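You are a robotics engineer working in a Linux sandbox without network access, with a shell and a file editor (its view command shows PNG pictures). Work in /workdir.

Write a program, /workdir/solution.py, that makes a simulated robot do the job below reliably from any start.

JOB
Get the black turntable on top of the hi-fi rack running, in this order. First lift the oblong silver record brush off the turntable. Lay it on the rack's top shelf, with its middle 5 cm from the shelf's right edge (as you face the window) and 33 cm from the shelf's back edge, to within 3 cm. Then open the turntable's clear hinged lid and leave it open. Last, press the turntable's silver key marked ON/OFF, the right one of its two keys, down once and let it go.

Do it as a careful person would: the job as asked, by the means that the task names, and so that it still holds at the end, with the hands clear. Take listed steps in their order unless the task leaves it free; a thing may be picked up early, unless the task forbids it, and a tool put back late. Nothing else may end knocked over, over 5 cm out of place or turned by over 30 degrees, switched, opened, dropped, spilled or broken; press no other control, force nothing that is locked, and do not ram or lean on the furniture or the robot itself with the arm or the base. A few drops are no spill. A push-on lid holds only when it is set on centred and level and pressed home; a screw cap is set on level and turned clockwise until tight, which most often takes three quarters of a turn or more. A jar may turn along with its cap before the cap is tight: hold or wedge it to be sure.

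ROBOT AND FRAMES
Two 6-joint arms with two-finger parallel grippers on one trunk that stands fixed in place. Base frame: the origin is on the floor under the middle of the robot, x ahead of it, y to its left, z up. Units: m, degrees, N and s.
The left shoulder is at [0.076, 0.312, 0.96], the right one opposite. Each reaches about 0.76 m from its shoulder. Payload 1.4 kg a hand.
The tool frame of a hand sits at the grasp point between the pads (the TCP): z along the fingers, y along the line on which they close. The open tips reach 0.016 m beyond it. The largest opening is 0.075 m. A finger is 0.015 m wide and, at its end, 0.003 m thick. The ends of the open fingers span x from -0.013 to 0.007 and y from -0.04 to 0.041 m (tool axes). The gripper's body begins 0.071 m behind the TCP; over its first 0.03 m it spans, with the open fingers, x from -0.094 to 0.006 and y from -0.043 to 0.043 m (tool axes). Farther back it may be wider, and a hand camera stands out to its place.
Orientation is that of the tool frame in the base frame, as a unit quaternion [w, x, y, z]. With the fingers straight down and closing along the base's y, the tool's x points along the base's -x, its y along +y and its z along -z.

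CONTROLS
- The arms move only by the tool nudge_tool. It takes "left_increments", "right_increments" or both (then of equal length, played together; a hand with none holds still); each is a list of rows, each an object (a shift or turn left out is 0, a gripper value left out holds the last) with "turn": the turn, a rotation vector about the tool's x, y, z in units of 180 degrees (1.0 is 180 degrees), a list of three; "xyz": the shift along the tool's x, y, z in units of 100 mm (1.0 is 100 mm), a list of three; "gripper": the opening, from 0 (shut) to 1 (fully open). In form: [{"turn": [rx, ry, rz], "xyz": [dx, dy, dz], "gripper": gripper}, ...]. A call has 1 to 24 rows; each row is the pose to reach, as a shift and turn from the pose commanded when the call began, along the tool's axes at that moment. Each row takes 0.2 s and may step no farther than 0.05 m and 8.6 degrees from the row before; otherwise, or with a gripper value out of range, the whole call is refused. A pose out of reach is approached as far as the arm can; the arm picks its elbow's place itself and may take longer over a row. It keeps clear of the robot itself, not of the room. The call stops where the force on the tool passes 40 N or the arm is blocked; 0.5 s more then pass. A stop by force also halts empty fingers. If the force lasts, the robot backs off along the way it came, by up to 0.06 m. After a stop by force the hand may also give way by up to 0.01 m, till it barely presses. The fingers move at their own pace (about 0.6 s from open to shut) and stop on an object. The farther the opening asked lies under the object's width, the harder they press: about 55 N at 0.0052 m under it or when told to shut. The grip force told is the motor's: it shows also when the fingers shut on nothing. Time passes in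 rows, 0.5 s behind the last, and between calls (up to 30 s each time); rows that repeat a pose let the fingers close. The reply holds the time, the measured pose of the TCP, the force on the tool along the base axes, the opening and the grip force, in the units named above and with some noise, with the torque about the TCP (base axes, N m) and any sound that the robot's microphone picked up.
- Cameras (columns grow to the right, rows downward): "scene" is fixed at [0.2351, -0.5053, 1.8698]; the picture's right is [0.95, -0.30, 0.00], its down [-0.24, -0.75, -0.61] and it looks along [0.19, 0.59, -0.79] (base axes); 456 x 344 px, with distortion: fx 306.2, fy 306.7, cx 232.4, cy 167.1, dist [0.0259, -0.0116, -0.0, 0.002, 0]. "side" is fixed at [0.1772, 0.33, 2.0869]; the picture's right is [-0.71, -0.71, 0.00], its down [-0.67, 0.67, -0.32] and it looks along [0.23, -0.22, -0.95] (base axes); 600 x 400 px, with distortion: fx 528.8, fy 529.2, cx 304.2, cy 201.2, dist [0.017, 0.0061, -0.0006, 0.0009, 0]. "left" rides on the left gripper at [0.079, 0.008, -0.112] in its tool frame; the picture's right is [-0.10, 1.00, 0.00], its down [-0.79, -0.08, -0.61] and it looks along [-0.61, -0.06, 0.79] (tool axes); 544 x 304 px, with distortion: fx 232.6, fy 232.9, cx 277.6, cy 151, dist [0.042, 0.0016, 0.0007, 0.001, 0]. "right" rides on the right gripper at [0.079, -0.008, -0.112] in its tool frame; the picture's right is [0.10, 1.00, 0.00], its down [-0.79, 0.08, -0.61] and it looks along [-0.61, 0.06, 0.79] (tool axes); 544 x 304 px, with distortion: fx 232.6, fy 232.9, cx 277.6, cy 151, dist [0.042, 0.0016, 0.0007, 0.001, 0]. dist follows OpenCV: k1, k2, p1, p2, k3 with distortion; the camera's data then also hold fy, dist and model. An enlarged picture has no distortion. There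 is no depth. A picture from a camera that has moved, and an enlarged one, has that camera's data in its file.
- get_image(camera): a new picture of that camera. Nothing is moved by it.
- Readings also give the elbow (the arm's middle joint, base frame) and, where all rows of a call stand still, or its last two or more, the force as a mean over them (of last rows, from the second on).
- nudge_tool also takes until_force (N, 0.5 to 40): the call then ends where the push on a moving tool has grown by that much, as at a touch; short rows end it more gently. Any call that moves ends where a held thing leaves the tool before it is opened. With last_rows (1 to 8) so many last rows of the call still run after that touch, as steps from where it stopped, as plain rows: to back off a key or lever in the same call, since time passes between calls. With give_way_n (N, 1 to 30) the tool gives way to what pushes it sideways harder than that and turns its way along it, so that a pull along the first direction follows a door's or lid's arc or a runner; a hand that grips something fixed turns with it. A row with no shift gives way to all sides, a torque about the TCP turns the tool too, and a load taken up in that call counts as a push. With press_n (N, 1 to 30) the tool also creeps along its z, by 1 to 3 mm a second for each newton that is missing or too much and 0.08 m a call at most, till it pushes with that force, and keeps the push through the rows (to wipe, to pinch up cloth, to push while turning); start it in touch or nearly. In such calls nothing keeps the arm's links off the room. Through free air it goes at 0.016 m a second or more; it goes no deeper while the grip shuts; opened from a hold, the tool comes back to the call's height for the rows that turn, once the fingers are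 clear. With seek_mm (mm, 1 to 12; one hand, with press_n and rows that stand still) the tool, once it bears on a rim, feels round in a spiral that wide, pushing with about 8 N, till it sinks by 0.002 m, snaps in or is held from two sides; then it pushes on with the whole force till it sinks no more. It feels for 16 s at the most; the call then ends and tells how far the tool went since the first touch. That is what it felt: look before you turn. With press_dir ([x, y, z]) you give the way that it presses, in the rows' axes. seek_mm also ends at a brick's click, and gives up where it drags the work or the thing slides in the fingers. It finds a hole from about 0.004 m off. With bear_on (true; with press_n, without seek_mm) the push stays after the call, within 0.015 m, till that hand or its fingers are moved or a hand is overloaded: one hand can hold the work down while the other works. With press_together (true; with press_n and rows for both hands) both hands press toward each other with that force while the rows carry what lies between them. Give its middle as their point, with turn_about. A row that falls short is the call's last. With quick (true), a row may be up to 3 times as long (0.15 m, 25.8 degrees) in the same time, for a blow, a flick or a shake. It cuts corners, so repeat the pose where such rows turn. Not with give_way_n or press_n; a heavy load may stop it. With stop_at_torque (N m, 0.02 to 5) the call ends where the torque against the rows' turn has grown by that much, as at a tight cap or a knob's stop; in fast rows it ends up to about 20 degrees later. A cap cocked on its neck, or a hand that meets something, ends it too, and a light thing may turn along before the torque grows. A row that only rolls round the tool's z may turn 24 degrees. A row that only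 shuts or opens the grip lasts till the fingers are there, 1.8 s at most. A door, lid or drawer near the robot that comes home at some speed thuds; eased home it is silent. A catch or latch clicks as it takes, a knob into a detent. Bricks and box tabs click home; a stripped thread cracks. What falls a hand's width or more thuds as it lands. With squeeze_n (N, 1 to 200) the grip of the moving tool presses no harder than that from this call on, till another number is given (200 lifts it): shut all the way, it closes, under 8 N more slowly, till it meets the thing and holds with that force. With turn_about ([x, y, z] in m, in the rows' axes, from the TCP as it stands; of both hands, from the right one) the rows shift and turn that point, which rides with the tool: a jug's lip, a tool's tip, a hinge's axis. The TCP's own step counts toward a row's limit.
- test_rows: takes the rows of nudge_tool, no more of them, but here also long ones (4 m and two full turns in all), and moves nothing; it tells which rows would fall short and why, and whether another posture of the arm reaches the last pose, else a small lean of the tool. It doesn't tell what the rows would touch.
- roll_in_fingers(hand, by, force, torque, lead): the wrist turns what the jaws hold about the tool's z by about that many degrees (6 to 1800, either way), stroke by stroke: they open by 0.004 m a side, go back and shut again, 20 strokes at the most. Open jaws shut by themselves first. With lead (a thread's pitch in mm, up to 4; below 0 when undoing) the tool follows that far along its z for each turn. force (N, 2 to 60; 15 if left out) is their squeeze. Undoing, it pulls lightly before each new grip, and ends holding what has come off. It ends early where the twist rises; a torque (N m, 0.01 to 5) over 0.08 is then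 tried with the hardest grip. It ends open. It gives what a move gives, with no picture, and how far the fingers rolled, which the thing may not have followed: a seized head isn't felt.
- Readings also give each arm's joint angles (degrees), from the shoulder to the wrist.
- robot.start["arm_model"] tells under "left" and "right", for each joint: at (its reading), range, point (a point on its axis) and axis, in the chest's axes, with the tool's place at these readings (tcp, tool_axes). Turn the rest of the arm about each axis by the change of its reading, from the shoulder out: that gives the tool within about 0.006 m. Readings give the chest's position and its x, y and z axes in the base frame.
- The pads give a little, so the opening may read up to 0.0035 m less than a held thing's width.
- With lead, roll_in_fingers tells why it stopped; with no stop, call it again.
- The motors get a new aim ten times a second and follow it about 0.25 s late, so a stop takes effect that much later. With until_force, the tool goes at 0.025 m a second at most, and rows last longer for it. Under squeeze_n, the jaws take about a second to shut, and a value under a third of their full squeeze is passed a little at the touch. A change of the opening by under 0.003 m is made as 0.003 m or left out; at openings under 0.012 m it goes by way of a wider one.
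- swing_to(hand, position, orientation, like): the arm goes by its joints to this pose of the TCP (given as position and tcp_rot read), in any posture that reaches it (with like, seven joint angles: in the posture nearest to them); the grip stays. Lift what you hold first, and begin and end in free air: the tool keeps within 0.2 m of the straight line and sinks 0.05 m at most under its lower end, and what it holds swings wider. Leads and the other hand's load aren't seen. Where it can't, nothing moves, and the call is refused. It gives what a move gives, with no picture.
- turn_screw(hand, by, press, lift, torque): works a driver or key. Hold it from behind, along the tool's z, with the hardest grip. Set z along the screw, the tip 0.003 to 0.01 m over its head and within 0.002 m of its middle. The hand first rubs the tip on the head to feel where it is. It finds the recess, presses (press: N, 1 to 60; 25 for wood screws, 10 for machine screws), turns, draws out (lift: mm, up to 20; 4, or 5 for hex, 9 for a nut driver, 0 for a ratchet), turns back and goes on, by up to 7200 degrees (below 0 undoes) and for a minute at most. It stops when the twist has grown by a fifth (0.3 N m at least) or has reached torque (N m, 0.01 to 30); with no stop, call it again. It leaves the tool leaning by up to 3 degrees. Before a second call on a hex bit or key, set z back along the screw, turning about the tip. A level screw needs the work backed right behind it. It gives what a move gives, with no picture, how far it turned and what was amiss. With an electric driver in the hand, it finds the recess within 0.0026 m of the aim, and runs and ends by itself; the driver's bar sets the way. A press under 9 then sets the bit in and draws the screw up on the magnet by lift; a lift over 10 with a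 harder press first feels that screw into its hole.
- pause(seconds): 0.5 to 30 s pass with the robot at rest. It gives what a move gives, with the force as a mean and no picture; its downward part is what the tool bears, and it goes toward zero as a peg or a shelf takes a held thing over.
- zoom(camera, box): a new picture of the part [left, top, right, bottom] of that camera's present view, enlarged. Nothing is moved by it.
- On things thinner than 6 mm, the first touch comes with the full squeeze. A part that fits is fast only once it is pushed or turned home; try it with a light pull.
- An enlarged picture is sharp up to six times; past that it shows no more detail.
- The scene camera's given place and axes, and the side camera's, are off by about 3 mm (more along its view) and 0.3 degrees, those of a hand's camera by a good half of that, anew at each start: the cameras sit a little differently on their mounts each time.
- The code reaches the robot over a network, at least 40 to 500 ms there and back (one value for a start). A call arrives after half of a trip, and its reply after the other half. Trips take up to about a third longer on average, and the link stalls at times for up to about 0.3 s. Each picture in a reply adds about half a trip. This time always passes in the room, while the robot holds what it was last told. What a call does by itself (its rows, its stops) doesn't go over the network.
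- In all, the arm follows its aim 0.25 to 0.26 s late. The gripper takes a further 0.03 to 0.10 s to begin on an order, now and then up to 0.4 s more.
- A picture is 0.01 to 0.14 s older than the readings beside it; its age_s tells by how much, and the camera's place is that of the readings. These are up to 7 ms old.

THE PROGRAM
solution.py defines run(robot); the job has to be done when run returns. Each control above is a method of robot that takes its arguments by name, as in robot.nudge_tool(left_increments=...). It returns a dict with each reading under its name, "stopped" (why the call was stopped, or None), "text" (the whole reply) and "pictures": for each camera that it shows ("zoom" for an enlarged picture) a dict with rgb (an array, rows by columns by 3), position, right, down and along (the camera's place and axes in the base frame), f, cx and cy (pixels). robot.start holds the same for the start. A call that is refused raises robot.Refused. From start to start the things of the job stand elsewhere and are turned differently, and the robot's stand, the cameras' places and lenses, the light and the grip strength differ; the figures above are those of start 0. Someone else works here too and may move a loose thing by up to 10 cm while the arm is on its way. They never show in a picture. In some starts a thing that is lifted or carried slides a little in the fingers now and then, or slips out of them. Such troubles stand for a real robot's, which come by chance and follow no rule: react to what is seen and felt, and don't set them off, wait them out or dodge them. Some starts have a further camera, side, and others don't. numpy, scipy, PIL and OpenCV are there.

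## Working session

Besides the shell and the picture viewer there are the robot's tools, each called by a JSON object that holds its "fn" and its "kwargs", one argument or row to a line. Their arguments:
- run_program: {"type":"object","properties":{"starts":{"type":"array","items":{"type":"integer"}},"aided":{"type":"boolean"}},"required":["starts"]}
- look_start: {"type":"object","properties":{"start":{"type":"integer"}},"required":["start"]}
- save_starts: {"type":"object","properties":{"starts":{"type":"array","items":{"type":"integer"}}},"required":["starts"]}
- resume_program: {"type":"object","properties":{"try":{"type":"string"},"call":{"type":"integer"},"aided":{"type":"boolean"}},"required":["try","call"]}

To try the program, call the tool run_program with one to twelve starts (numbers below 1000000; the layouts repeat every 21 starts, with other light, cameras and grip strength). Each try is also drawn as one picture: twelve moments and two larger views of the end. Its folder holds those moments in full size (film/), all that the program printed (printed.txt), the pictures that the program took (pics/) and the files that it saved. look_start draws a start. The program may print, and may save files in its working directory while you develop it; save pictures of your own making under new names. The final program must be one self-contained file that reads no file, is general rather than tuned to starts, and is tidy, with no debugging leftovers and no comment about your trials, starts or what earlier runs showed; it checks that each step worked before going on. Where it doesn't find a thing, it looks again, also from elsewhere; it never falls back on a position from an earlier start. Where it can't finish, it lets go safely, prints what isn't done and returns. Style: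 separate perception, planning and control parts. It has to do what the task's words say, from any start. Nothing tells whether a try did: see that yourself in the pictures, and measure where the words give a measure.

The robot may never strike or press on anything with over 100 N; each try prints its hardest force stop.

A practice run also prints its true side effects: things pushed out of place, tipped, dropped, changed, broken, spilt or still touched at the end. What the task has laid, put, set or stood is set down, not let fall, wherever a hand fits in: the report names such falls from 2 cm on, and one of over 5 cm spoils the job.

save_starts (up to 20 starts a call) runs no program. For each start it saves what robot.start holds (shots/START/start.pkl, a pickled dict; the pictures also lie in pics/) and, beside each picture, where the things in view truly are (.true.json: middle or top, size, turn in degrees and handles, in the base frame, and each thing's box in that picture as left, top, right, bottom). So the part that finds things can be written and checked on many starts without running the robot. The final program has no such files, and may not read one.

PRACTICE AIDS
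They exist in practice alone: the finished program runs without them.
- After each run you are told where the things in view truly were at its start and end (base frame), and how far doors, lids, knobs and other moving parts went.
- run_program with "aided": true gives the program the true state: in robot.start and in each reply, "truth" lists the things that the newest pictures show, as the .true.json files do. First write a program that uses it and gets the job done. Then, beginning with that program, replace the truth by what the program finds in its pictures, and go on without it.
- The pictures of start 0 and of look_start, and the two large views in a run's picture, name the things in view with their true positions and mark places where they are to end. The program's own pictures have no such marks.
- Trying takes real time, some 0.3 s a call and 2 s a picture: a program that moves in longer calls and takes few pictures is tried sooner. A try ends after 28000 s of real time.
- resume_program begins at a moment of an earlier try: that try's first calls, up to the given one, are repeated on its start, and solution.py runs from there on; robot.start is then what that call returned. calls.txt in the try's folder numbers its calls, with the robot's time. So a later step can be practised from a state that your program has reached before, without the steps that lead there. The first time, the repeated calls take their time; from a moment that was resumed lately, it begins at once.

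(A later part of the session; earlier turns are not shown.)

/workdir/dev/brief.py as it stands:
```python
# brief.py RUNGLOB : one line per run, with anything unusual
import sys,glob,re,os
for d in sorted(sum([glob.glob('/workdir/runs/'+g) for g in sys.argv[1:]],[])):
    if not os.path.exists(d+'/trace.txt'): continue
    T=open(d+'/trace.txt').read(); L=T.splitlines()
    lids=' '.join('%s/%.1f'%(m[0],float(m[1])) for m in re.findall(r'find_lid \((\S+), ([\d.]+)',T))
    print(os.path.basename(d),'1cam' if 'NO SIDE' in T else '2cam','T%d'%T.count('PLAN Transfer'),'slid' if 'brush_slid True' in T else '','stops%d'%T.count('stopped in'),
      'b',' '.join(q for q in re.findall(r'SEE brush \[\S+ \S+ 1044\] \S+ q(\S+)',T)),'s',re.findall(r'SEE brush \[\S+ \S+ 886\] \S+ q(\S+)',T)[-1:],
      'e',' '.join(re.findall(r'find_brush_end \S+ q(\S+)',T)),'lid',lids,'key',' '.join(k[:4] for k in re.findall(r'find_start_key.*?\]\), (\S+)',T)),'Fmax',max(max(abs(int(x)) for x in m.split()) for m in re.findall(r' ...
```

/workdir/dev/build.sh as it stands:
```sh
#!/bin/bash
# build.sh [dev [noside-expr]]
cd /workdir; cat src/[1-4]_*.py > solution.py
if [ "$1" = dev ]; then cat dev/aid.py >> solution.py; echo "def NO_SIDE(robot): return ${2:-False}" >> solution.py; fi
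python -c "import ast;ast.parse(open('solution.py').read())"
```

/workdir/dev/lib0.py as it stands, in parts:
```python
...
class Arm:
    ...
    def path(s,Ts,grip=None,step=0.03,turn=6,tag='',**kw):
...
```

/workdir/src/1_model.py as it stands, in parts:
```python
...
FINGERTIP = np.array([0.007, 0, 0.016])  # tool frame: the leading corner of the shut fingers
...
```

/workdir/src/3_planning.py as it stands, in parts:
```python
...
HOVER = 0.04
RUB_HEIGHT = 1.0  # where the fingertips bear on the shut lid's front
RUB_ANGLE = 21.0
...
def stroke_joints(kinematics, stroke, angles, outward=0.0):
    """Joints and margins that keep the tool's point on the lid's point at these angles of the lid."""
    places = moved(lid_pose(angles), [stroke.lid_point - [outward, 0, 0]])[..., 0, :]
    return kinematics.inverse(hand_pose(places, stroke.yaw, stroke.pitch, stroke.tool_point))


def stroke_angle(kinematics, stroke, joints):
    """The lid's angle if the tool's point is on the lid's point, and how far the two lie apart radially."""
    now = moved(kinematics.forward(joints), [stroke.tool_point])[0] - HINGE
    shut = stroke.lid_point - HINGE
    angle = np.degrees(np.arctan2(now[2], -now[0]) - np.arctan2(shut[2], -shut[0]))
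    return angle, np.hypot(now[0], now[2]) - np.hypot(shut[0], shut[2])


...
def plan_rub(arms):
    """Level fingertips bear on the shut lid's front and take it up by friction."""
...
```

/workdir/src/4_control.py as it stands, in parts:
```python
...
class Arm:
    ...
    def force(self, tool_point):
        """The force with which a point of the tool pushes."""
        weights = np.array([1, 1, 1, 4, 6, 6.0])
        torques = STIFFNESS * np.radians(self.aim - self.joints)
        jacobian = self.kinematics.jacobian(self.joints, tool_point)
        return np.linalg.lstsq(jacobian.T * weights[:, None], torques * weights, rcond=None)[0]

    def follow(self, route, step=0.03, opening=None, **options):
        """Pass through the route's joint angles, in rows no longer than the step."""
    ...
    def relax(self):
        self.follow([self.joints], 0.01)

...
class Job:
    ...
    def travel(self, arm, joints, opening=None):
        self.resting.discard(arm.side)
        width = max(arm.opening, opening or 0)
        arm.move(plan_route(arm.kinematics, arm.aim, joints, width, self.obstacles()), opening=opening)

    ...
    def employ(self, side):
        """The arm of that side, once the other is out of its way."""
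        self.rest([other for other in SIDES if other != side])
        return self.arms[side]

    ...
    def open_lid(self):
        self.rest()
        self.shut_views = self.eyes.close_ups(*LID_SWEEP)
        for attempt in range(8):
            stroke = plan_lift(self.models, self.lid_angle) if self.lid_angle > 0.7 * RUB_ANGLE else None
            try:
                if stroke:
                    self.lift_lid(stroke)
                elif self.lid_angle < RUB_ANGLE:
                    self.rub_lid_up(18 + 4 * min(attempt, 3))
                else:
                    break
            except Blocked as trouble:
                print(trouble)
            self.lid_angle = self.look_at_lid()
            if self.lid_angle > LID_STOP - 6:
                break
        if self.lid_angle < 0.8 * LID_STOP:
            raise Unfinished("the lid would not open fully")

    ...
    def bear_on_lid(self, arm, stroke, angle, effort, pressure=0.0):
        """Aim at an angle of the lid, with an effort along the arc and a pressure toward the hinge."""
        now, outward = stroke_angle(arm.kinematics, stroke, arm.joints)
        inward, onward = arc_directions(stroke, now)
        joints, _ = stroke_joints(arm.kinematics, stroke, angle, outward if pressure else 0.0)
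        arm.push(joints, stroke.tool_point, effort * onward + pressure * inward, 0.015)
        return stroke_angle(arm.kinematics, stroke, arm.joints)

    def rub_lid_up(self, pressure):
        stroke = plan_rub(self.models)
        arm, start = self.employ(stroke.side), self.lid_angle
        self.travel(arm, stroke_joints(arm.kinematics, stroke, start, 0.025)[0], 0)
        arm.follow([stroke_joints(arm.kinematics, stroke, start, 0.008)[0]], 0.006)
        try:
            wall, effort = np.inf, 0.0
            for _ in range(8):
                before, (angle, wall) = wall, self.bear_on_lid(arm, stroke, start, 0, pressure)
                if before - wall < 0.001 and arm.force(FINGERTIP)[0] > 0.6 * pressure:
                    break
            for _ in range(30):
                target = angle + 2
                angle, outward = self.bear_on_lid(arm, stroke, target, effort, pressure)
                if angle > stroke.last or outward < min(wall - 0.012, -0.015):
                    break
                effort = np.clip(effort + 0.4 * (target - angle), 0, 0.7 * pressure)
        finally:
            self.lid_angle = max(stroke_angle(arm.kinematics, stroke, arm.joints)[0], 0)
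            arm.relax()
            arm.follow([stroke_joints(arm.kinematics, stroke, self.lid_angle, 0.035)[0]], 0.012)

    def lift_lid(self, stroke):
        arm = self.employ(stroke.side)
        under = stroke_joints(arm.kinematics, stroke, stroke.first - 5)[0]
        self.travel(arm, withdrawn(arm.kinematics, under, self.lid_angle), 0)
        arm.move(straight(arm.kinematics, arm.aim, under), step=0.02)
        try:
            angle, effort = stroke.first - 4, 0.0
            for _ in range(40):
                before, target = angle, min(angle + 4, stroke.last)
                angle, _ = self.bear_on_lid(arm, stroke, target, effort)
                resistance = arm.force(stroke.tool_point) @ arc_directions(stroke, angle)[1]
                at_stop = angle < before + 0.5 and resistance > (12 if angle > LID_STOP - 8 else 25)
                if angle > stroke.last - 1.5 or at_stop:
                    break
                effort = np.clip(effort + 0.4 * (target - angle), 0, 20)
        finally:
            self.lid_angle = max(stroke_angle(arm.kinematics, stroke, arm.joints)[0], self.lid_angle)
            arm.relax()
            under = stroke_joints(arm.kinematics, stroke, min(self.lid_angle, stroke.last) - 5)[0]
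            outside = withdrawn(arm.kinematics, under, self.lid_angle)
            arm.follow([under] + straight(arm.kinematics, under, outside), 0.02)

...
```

```bash
cd /workdir && python - <<'EOF'
def sub(p,pairs):
    s=open(p).read()
    for a,b in pairs:
        assert s.count(a)==1,(p,a,s.count(a))
        s=s.replace(a,b)
    open(p,'w').write(s)
sub('src/3_planning.py',[("RUB_HEIGHT = 1.0 ","RUB_HEIGHT = 1.005 ")])
s=open('src/4_control.py').read()
a=s.index("    def rub_lid_up"); b=s.index("    def lift_lid")
s=s[:a]+'''    def touch_lid(self, arm, stroke, pressure):
        """Feel for the lid's front, then build up the pressure. Gives the stroke's angle and the front's offset."""
        for outward in np.arange(0.011, -0.03, -0.003):
            arm.follow([stroke_joints(arm.kinematics, stroke, self.lid_angle, outward)[0]], 0.004)
            if outward < 0.008 and arm.force(FINGERTIP)[0] > 11:
                break
        wall = np.inf
        for share in np.minimum(np.arange(0.7, 1.7, 0.15), 1):
            before, (angle, wall) = wall, self.bear_on_lid(arm, stroke, self.lid_angle, 0, share * pressure)
            if before - wall < 0.001 and arm.force(FINGERTIP)[0] > 0.6 * pressure:
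                break
        return angle, wall

    def rub_lid_up(self, pressure):
        stroke = plan_rub(self.models)
        arm = self.employ(stroke.side)
        self.travel(arm, stroke_joints(arm.kinematics, stroke, self.lid_angle, 0.025)[0], 0)
        try:
            (angle, wall), effort = self.touch_lid(arm, stroke, pressure), 0.0
            for _ in range(30):
                target = angle + 2
                angle, outward = self.bear_on_lid(arm, stroke, target, effort, pressure)
                if angle > stroke.last or outward < min(wall - 0.012, -0.015):
                    break
                effort = np.clip(effort + 0.4 * (target - angle), 0, 0.7 * pressure)
        finally:
            self.lid_angle = max(stroke_angle(arm.kinematics, stroke, arm.joints)[0], 0)
            arm.relax()
            arm.follow([stroke_joints(arm.kinematics, stroke, self.lid_angle, 0.035)[0]], 0.012)

'''+s[b:]
open('src/4_control.py','w').write(s)
EOF
dev/build.sh dev "int(robot.start['pictures']['scene']['f']*10)%2"
```

```text
(no output)
```

{"fn": "run_program", "kwargs": {
  "starts": [1003,1022,1034],
  "aided": true
}}

```text
start 1003: the program ran to its end; ended at 182 s after 117 calls; force stops 0; side effects: none; picture: runs/021_start1003/film.png
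truly, at the start (base frame, m): carbon record brush middle [0.541, -0.115, 1.062], turned -45.0 degrees; turntable lid middle [0.654, -0.154, 1.028], turned to -0.0 degrees (shut 0.0, open 75.0); black turntable start key middle [0.427, -0.16, 0.98], slid to -0.0 (shut 0.0, open 0.002); red ornament middle [0.354, -0.211, 0.649], turned -135.0 degrees; black turntable cue lever middle [0.57, -0.324, 0.985], turned to -0.0 degrees (shut 0.0, open 50.0); black turntable speed key middle [0.455, -0.132, 0.98], slid to -0.0 (shut 0.0, open 0.002); fir cone middle [0.051, -0.587, 0.967], turned -141.0 degrees; fir cone middle [0.502, -0.134, 0.789], turned -133.0 degrees; disc player stop key middle [0.453, -0.11, 0.701], slid to -0.0 (shut 0.0, open 0.002); black turntable arm tube middle [0.629, -0.341, 1.022], turned to -0.1 degrees (shut 0.0, open 14.0); brass weight middle [0.672, 0.086, 0.986], turned -135.0 degrees; black turntable tonearm middle [0.634, -0.346, 1.016], turned to -0.0 degrees (shut 0.0, open 51.0); fir cone middle [0.619, -0.004, 0.791], turned -131.0 degrees; disc player pause key middle [0.479, -0.083, 0.701], slid to -0.0 (shut 0.0, open 0.002); disc player open key middle [0.543, -0.02, 0.701], slid to -0.0 (shut 0.0, open 0.002); disc player play key middle [0.508, -0.055, 0.701], slid to -0.0 (shut 0.0, open 0.002)
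truly, at the end (base frame, m): carbon record brush middle [0.39, -0.296, 0.904], turned -20.0 degrees; turntable lid middle [0.789, -0.288, 1.188], turned to 74.1 degrees (shut 0.0, open 75.0); black turntable start key middle [0.427, -0.16, 0.98], slid to -0.0 (shut 0.0, open 0.002); fir cone middle [0.051, -0.587, 0.967], turned -141.0 degrees; fir cone middle [-0.075, -0.639, 0.965], turned 31.0 degrees; black turntable cue lever middle [0.57, -0.324, 0.985], turned to -0.0 degrees (shut 0.0, open 50.0); black turntable speed key middle [0.455, -0.132, 0.98], slid to -0.0 (shut 0.0, open 0.002); black turntable arm tube middle [0.629, -0.341, 1.022], turned to -0.1 degrees (shut 0.0, open 14.0); black turntable tonearm middle [0.634, -0.346, 1.016], turned to 0.0 degrees (shut 0.0, open 51.0); brass weight middle [0.672, 0.086, 0.986], turned -135.0 degrees
truly, parts that move: turntable lid turns from 0 (shut) to 75 (open) degrees: -0 at the start, -0 to 74.1 on the way, 74.1 at the end; black turntable start key slides from 0 (shut) to 2 (open) mm: -0 at the start, -0 to 2 on the way, -0 at the end; black turntable cue lever turns from 0 (shut) to 50 (open) degrees: -0 at the start, -0 to -0 on the way, -0 at the end; black turntable speed key slides from 0 (shut) to 2 (open) mm: -0 at the start, -0 to -0 on the way, -0 at the end; disc player stop key slides from 0 (shut) to 2 (open) mm: -0 at the start, -0 to -0 on the way, -0 at the end; black turntable arm tube turns from 0 (shut) to 14 (open) degrees: -0.1 at the start, -0.1 to -0.1 on the way, -0.1 at the end; black turntable tonearm turns from 0 (shut) to 51 (open) degrees: -0 at the start, -0 to -0 on the way, 0 at the end; disc player pause key slides from 0 (shut) to 2 (open) mm: -0 at the start, -0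 to -0 on the way, -0 at the end
Done: the brush lies on the shelf, the lid is open and the turntable runs.

start 1022: the program ran to its end; ended at 158 s after 128 calls; force stops 0; side effects: none; picture: runs/021_start1022/film.png
truly, at the start (base frame, m): carbon record brush middle [0.515, -0.002, 1.062], turned 0.0 degrees; turntable lid middle [0.621, 0.204, 1.028], turned to -0.0 degrees (shut 0.0, open 75.0); black turntable start key middle [0.465, 0.039, 0.98], slid to -0.0 (shut 0.0, open 0.002); brass weight middle [0.465, 0.386, 0.986], turned -90.0 degrees; fir cone middle [0.501, -0.528, 0.967], turned -96.0 degrees; stylus box lid middle [0.509, 0.487, 0.916], turned to -0.0 degrees (shut 0.0, open 105.0); stylus box middle [0.51, 0.487, 0.899], turned -90.0 degrees; red ornament middle [0.45, -0.049, 0.649], turned -90.0 degrees; disc player next key middle [0.448, 0.016, 0.701], slid to -0.0 (shut 0.0, open 0.002); right speaker grille middle [0.423, -0.599, 0.639], turned -102.0 degrees; black turntable speed key middle [0.465, 0.079, 0.98], slid to -0.0 (shut 0.0, open 0.002); disc player back key middle [0.448, 0.052, 0.701], slid to -0.0 (shut 0.0, open 0.002); disc player power key middle [0.448, 0.385, 0.675], slid to -0.0 (shut 0.0, open 0.002); disc player stop key middle [0.448, 0.092, 0.701], slid to -0.0 (shut 0.0, open 0.002); right loudspeaker middle [0.541, -0.624, 0.638], turned -102.0 degrees; black turntable cue lever middle [0.682, 0.024, 0.985], turned to -0.0 degrees (shut 0.0, open 50.0)
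truly, at the end (base frame, m): carbon record brush middle [0.52, -0.1, 0.904], turned 23.0 degrees; turntable lid middle [0.8, 0.204, 1.187], turned to 71.0 degrees (shut 0.0, open 75.0); black turntable start key middle [0.465, 0.039, 0.98], slid to -0.0 (shut 0.0, open 0.002); fir cone middle [0.501, -0.528, 0.967], turned -96.0 degrees; brass weight middle [0.465, 0.386, 0.986], turned -90.0 degrees; stylus box lid middle [0.509, 0.487, 0.916], turned to -0.0 degrees (shut 0.0, open 105.0); fir cone middle [0.449, -0.655, 0.965], turned 76.0 degrees; black turntable speed key middle [0.465, 0.079, 0.98], slid to -0.0 (shut 0.0, open 0.002)
truly, parts that move: turntable lid turns from 0 (shut) to 75 (open) degrees: -0 at the start, -0 to 71 on the way, 71 at the end; black turntable start key slides from 0 (shut) to 2 (open) mm: -0 at the start, -0 to 2 on the way, -0 at the end; stylus box lid turns from 0 (shut) to 105 (open) degrees: -0 at the start, -0 to -0 on the way, -0 at the end; disc player next key slides from 0 (shut) to 2 (open) mm: -0 at the start, -0 to -0 on the way, -0 at the end; black turntable speed key slides from 0 (shut) to 2 (open) mm: -0 at the start, -0 to -0 on the way, -0 at the end; disc player back key slides from 0 (shut) to 2 (open) mm: -0 at the start, -0 to -0 on the way, -0 at the end; disc player power key slides from 0 (shut) to 2 (open) mm: -0 at the start, -0 to -0 on the way, -0 at the end; disc player stop key slides from 0 (shut) to 2 (open) mm: -0 at the start, -0 to -0 on the way, -0 at the end
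Done: the brush lies on the shelf, the lid is open and the turntable runs.

start 1034: the program ran to its end; ended at 175 s after 131 calls; force stops 0; side effects: none; picture: runs/021_start1034/film.png
truly, at the start (base frame, m): carbon record brush middle [0.508, 0.135, 1.062], turned 0.0 degrees; turntable lid middle [0.571, 0.254, 1.028], turned to -0.0 degrees (shut 0.0, open 75.0); black turntable start key middle [0.415, 0.089, 0.98], slid to -0.0 (shut 0.0, open 0.002); brass weight middle [0.415, 0.436, 0.986], turned -90.0 degrees; stylus box lid middle [0.459, 0.537, 0.916], turned to -0.0 degrees (shut 0.0, open 105.0); stylus box middle [0.46, 0.537, 0.899], turned -90.0 degrees; right speaker grille middle [0.373, -0.549, 0.639], turned -102.0 degrees; right loudspeaker middle [0.491, -0.574, 0.638], turned -102.0 degrees; red ornament middle [0.4, 0.001, 0.649], turned -90.0 degrees; black turntable speed key middle [0.415, 0.129, 0.98], slid to -0.0 (shut 0.0, open 0.002); record middle [0.59, 0.304, 0.995], turned -90.0 degrees; black turntable platter middle [0.59, 0.304, 0.981], turned to -0.0 degrees (shut 0.0, open 360.0); disc player power key middle [0.398, 0.435, 0.675], slid to -0.0 (shut 0.0, open 0.002); disc player next key middle [0.398, 0.066, 0.701], slid to -0.0 (shut 0.0, open 0.002); disc tray middle [0.491, 0.375, 0.726], slid to 0.0 (shut 0.0, open 0.15); black turntable middle [0.577, 0.254, 0.952], turned -90.0 degrees
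truly, at the end (base frame, m): carbon record brush middle [0.479, -0.05, 0.904], turned 14.0 degrees; turntable lid middle [0.756, 0.254, 1.188], turned to 72.6 degrees (shut 0.0, open 75.0); black turntable start key middle [0.415, 0.089, 0.98], slid to -0.0 (shut 0.0, open 0.002); fir cone middle [0.451, -0.478, 0.967], turned -96.0 degrees; brass weight middle [0.415, 0.436, 0.986], turned -90.0 degrees; fir cone middle [0.399, -0.605, 0.965], turned 76.0 degrees; stylus box lid middle [0.459, 0.537, 0.916], turned to -0.0 degrees (shut 0.0, open 105.0); black turntable speed key middle [0.415, 0.129, 0.98], slid to -0.0 (shut 0.0, open 0.002)
truly, parts that move: turntable lid turns from 0 (shut) to 75 (open) degrees: -0 at the start, -0 to 72.6 on the way, 72.6 at the end; black turntable start key slides from 0 (shut) to 2 (open) mm: -0 at the start, -0 to 2 on the way, -0 at the end; stylus box lid turns from 0 (shut) to 105 (open) degrees: -0 at the start, -0 to -0 on the way, -0 at the end; black turntable speed key slides from 0 (shut) to 2 (open) mm: -0 at the start, -0 to -0 on the way, -0 at the end; black turntable platter turns from 0 (shut) to 360 (open) degrees: -0 at the start, -0 to 807.8 on the way, 807.8 at the end; disc player power key slides from 0 (shut) to 2 (open) mm: -0 at the start, -0 to -0 on the way, -0 at the end; disc player next key slides from 0 (shut) to 2 (open) mm: -0 at the start, -0 to -0 on the way, -0 at the end; disc tray slides from 0 (shut) to 150 (open) mm: 0 at the start, 0 to 0 on the way, 0 at the end
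Done: the brush lies on the shelf, the lid is open and the turntable runs.
```

```bash
cd /workdir && python dev/brief.py '021*'; for r in 1003 1022 1034; do grep -A17 "PLAN Stroke(side='left', tool_point=array(\[0.007, 0.   , 0.016\]), lid_point=array(\[-0.205" runs/021_start$r/trace.txt | tail -16| sed 's/op0.*lid/lid/' | cut -c13-90 > /tmp/c$r; done; paste /tmp/c1003 /tmp/c1034 | tr -s ' '; cat /tmp/c1022 | head -12
```

```text
021_start1003 1cam T1  stops0 b 0.51 0.51 s ['0.60'] e 1.39 1.52 1.50 1.48 lid 22.0/2.6 63.0/2.1 73.5/3.2 key 1.24 1.25 Fmax 20  [-1 0] 0.00 goal [-108 -343]  | b[-105 -337 904][25 0] lid 74.1
021_start1022 2cam T1  stops0 b 0.63 0.64 s ['0.79'] e 1.45 1.68 1.70 1.52 lid 22.5/3.1 61.5/3.2 71.5/3.3 key 1.22 1.21 Fmax 24  [-2 -3] -0.12 goal [-109 -346]  | b[-120 -354 904][23 0] lid 71.0
021_start1034 2cam T1  stops0 b 0.65 0.65 s ['0.77'] e 1.37 1.46 1.53 1.50 lid 22.0/2.8 62.0/2.7 72.5/2.5 key 1.28 1.23 Fmax 17  [3 -3] 0.07 goal [-113 -343]  | b[-111 -354 904][14 0] lid 72.6
touch_ [-235 -59 1015] p90 lag [-3 1 3] F [8 0 -2] [-4 3 -0] lid -0.0 	touch_ [-234 -79 1006] p89 lag [-2 1 -6] F [4 -1 -0] [-2 -0 -1] lid -0.0 
touch_ [-232 -59 1015] p90 lag [-3 1 3] F [7 0 -1] [-4 3 0] lid -0.0 	touch_ [-231 -79 1006] p89 lag [-2 1 -6] F [5 -1 -1] [-4 1 -1] lid -0.0 
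touch_ [-229 -59 1014] p90 lag [-3 1 2] F [6 0 -1] [-3 2 -0] lid -0.0 	touch_ [-228 -79 1007] p89 lag [-2 1 -5] F [5 -1 -0] [-2 -0 -1] lid -0.0 
touch_ [-225 -58 1015] p90 lag [-2 2 3] F [5 0 -1] [-4 4 0] lid -0.0 	touch_ [-225 -80 1007] p89 lag [-2 0 -5] F [7 -1 -1] [-4 0 -1] lid -0.0 
touch_ [-222 -60 1013] p90 lag [-2 0 1] F [5 0 -1] [-4 3 1] lid -0.0 	touch_ [-222 -79 1006] p89 lag [-2 1 -6] F [6 -1 -1] [-2 0 -0] lid -0.0 
touch_ [-219 -60 1015] p90 lag [-2 0 3] F [4 0 -1] [-5 4 1] lid -0.0 	touch_ [-219 -79 1006] p89 lag [-2 1 -6] F [4 -1 -0] [-3 -0 -1] lid -0.0 
touch_ [-218 -60 1014] p90 lag [-4 0 2] F [8 0 -2] [-8 6 -1] lid -0.0 	touch_ [-216 -79 1006] p89 lag [-2 1 -6] F [4 -1 -0] [-3 1 0] lid -0.0 
touch_ [-217 -60 1014] p90 lag [-6 -0 2] F [14 1 -3] [-13 10 2] lid -0.0 	touch_ [-213 -79 1007] p89 lag [-2 1 -5] F [5 -1 -1] [-4 -1 -1] lid -0.0 
push [-217 -60 1016] p90 lag [-8 6 -11] F [14 0 -1] [-9 10 1] lid -0.0 	touch_ [-213 -79 1007] p89 lag [-5 1 -5] F [14 -1 -2] [-14 0 3] lid -0.0 
push [-217 -60 1015] p90 lag [-10 7 -15] F [16 0 -1] [-13 12 0] lid -0.0 	push [-213 -78 1007] p89 lag [-7 0 -21] F [11 -0 -0] [-9 0 -2] lid -0.0 
push [-217 -60 1017] p89 lag [-12 9 -30] F [16 0 -1] [-14 14 -4] lid -0.0 	push [-213 -79 1007] p89 lag [-8 -0 -25] F [13 -0 -0] [-12 -0 -5] lid 0.0 
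push [-217 -60 1017] p89 lag [-13 9 -39] F [16 0 0] [-13 15 -3] lid 0.0 	push [-213 -79 1008] p88 lag [-9 -1 -34] F [12 0 1] [-10 -2 -7] lid 0.0 
push [-217 -60 1017] p89 lag [-13 9 -48] F [16 0 1] [-14 14 -4] lid 0.0 	push [-213 -78 1008] p88 lag [-10 -0 -42] F [12 0 1] [-10 1 -4] lid 0.0 
push [-217 -60 1018] p89 lag [-13 9 -57] F [16 0 2] [-10 12 -3] lid 0.0 	push [-213 -78 1009] p88 lag [-10 0 -49] F [11 0 3] [-11 -0 -6] lid 0.0 
push [-217 -60 1018] p89 lag [-14 9 -67] F [16 0 2] [-11 13 -4] lid 0.0 	push [-213 -78 1011] p88 lag [-10 0 -54] F [13 0 3] [-10 -1 -10] lid 0.3 
push [-217 -60 1020] p89 lag [-13 9 -75] F [17 0 3] [-12 13 -6] lid 0.3 	push [-213 -78 1013] p88 lag [-10 0 -58] F [13 -0 3] [-12 1 -10] lid 0.7 
touch_ [-234 40 1006] p89 lag [-2 -0 -6] F [4 -0 -0] [-3 -2 -0] lid -0.0  
touch_ [-231 39 1006] p89 lag [-2 -1 -6] F [3 -0 -0] [-3 0 0] lid -0.0  
touch_ [-229 40 1006] p89 lag [-3 -0 -6] F [6 -0 -1] [-3 -1 -1] lid -0.0  
touch_ [-226 39 1006] p89 lag [-3 -1 -6] F [6 -0 -1] [-6 -1 0] lid -0.0  
touch_ [-223 39 1006] p89 lag [-3 -1 -6] F [6 -0 -1] [-2 -0 -3] lid -0.0  
touch_ [-220 38 1008] p89 lag [-3 -2 -4] F [6 -0 -1] [-6 -0 -1] lid -0.0  
touch_ [-219 39 1006] p89 lag [-5 -1 -6] F [12 -0 -2] [-9 -1 0] lid -0.0  
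push [-218 40 1007] p89 lag [-7 -1 -26] F [9 0 0] [-8 -1 -6] lid -0.0  
push [-218 40 1007] p89 lag [-9 -0 -30] F [12 0 0] [-12 -1 -3] lid 0.0  
push [-218 40 1008] p88 lag [-10 -1 -41] F [12 0 1] [-14 -0 -8] lid -0.0  
push [-218 39 1008] p88 lag [-11 -1 -49] F [11 0 2] [-12 -1 -7] lid 0.0  
push [-218 40 1009] p88 lag [-11 -1 -57] F [11 0 3] [-13 0 -4] lid 0.0  
```

```bash
cd /workdir && sed -i 's/self.rub_lid_up(18 + 4 \* min(attempt, 3))/self.rub_lid_up(22 + 4 * min(attempt, 2))/' src/4_control.py && dev/build.sh && awk 'length>120' solution.py | wc -l && wc -l solution.py && grep -n "open(\|pickle\|truth" solution.py; grep -n "#" solution.py | grep -v -- "-----" | cut -c1-150; cat > dev/judge.py <<'EOF'
# judge.py RUNGLOB : printed output of unaided runs
import sys,glob,os
for d in sorted(sum([glob.glob('/workdir/runs/'+g) for g in sys.argv[1:]],[])):
    print(os.path.basename(d),'|',open(d+'/printed.txt').read().strip().replace('\n',' / ')[:260])
EOF
```

```text
0
1354 solution.py
19:# Shapes of the things
38:BRUSH_END = (0.0225, 0.026)  # the height and width of its metal end face
42:Place = namedtuple("Place", "x y z yaw")  # the middle of the brush's underside, and its direction
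105:# Shape of the robot
109:JOINTS = [0, 1, 3, 4, 5, 6]  # the readings that belong to real joints
110:STIFFNESS = np.array([80.0, 80, 80, 10, 10, 10])  # N m per radian
112:FINGERTIP = np.array([0.007, 0, 0.016])  # tool frame: the leading corner of the shut fingers
113:FINGER_BACK = np.array([-0.042, 0, -0.019])  # tool frame: a point on their sloping back
210:# Perception
213:LIGHT, BLUE, YELLOW, WARM = range(4)  # the channels of a view
518:# Planning (in the deck frame; a route is a list of joint angles)
522:RUB_HEIGHT = 1.005  # where the fingertips bear on the shut lid's front
526:Grip = namedtuple("Grip", "pitch along height")  # the TCP from the brush's middle toward the wrist, and up
849:# Control
852:ON_LID = (LID_X, LID_Y, LID_TOP)  # the two areas in which the brush may lie
854:LID_SWEEP = ((LID_X[0], 0.25), LID_Y, (PLINTH_TOP, 1.30))  # the room through which the lid swings
868:        self.grip = None  # how the fingers have been shut on the brush
952:        self.frames = {name: np.eye(4) for name in self.overviews}  # the deck frame as each camera sees it
991:        self.misses = []  # places at which a hand has not found the brush
997:    # ---- getting about
1019:    # ---- finding the turntable and the shelf
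1056:    # ---- the brush
1111:        target = self.goal._replace(x=self.goal.x - 0.007, y=self.goal.y - 0.005)  # the hand yields as it touches down
1118:        is_there = offset is not None or self.misses_at(self.brush)  # or the fixed cameras have seen it there twice
1182:    # ---- the lid
1269:    # ---- the key
1276:            self.robot.pause(seconds=0.5)  # uneven gaps, so that not all are whole turns of the platter
```

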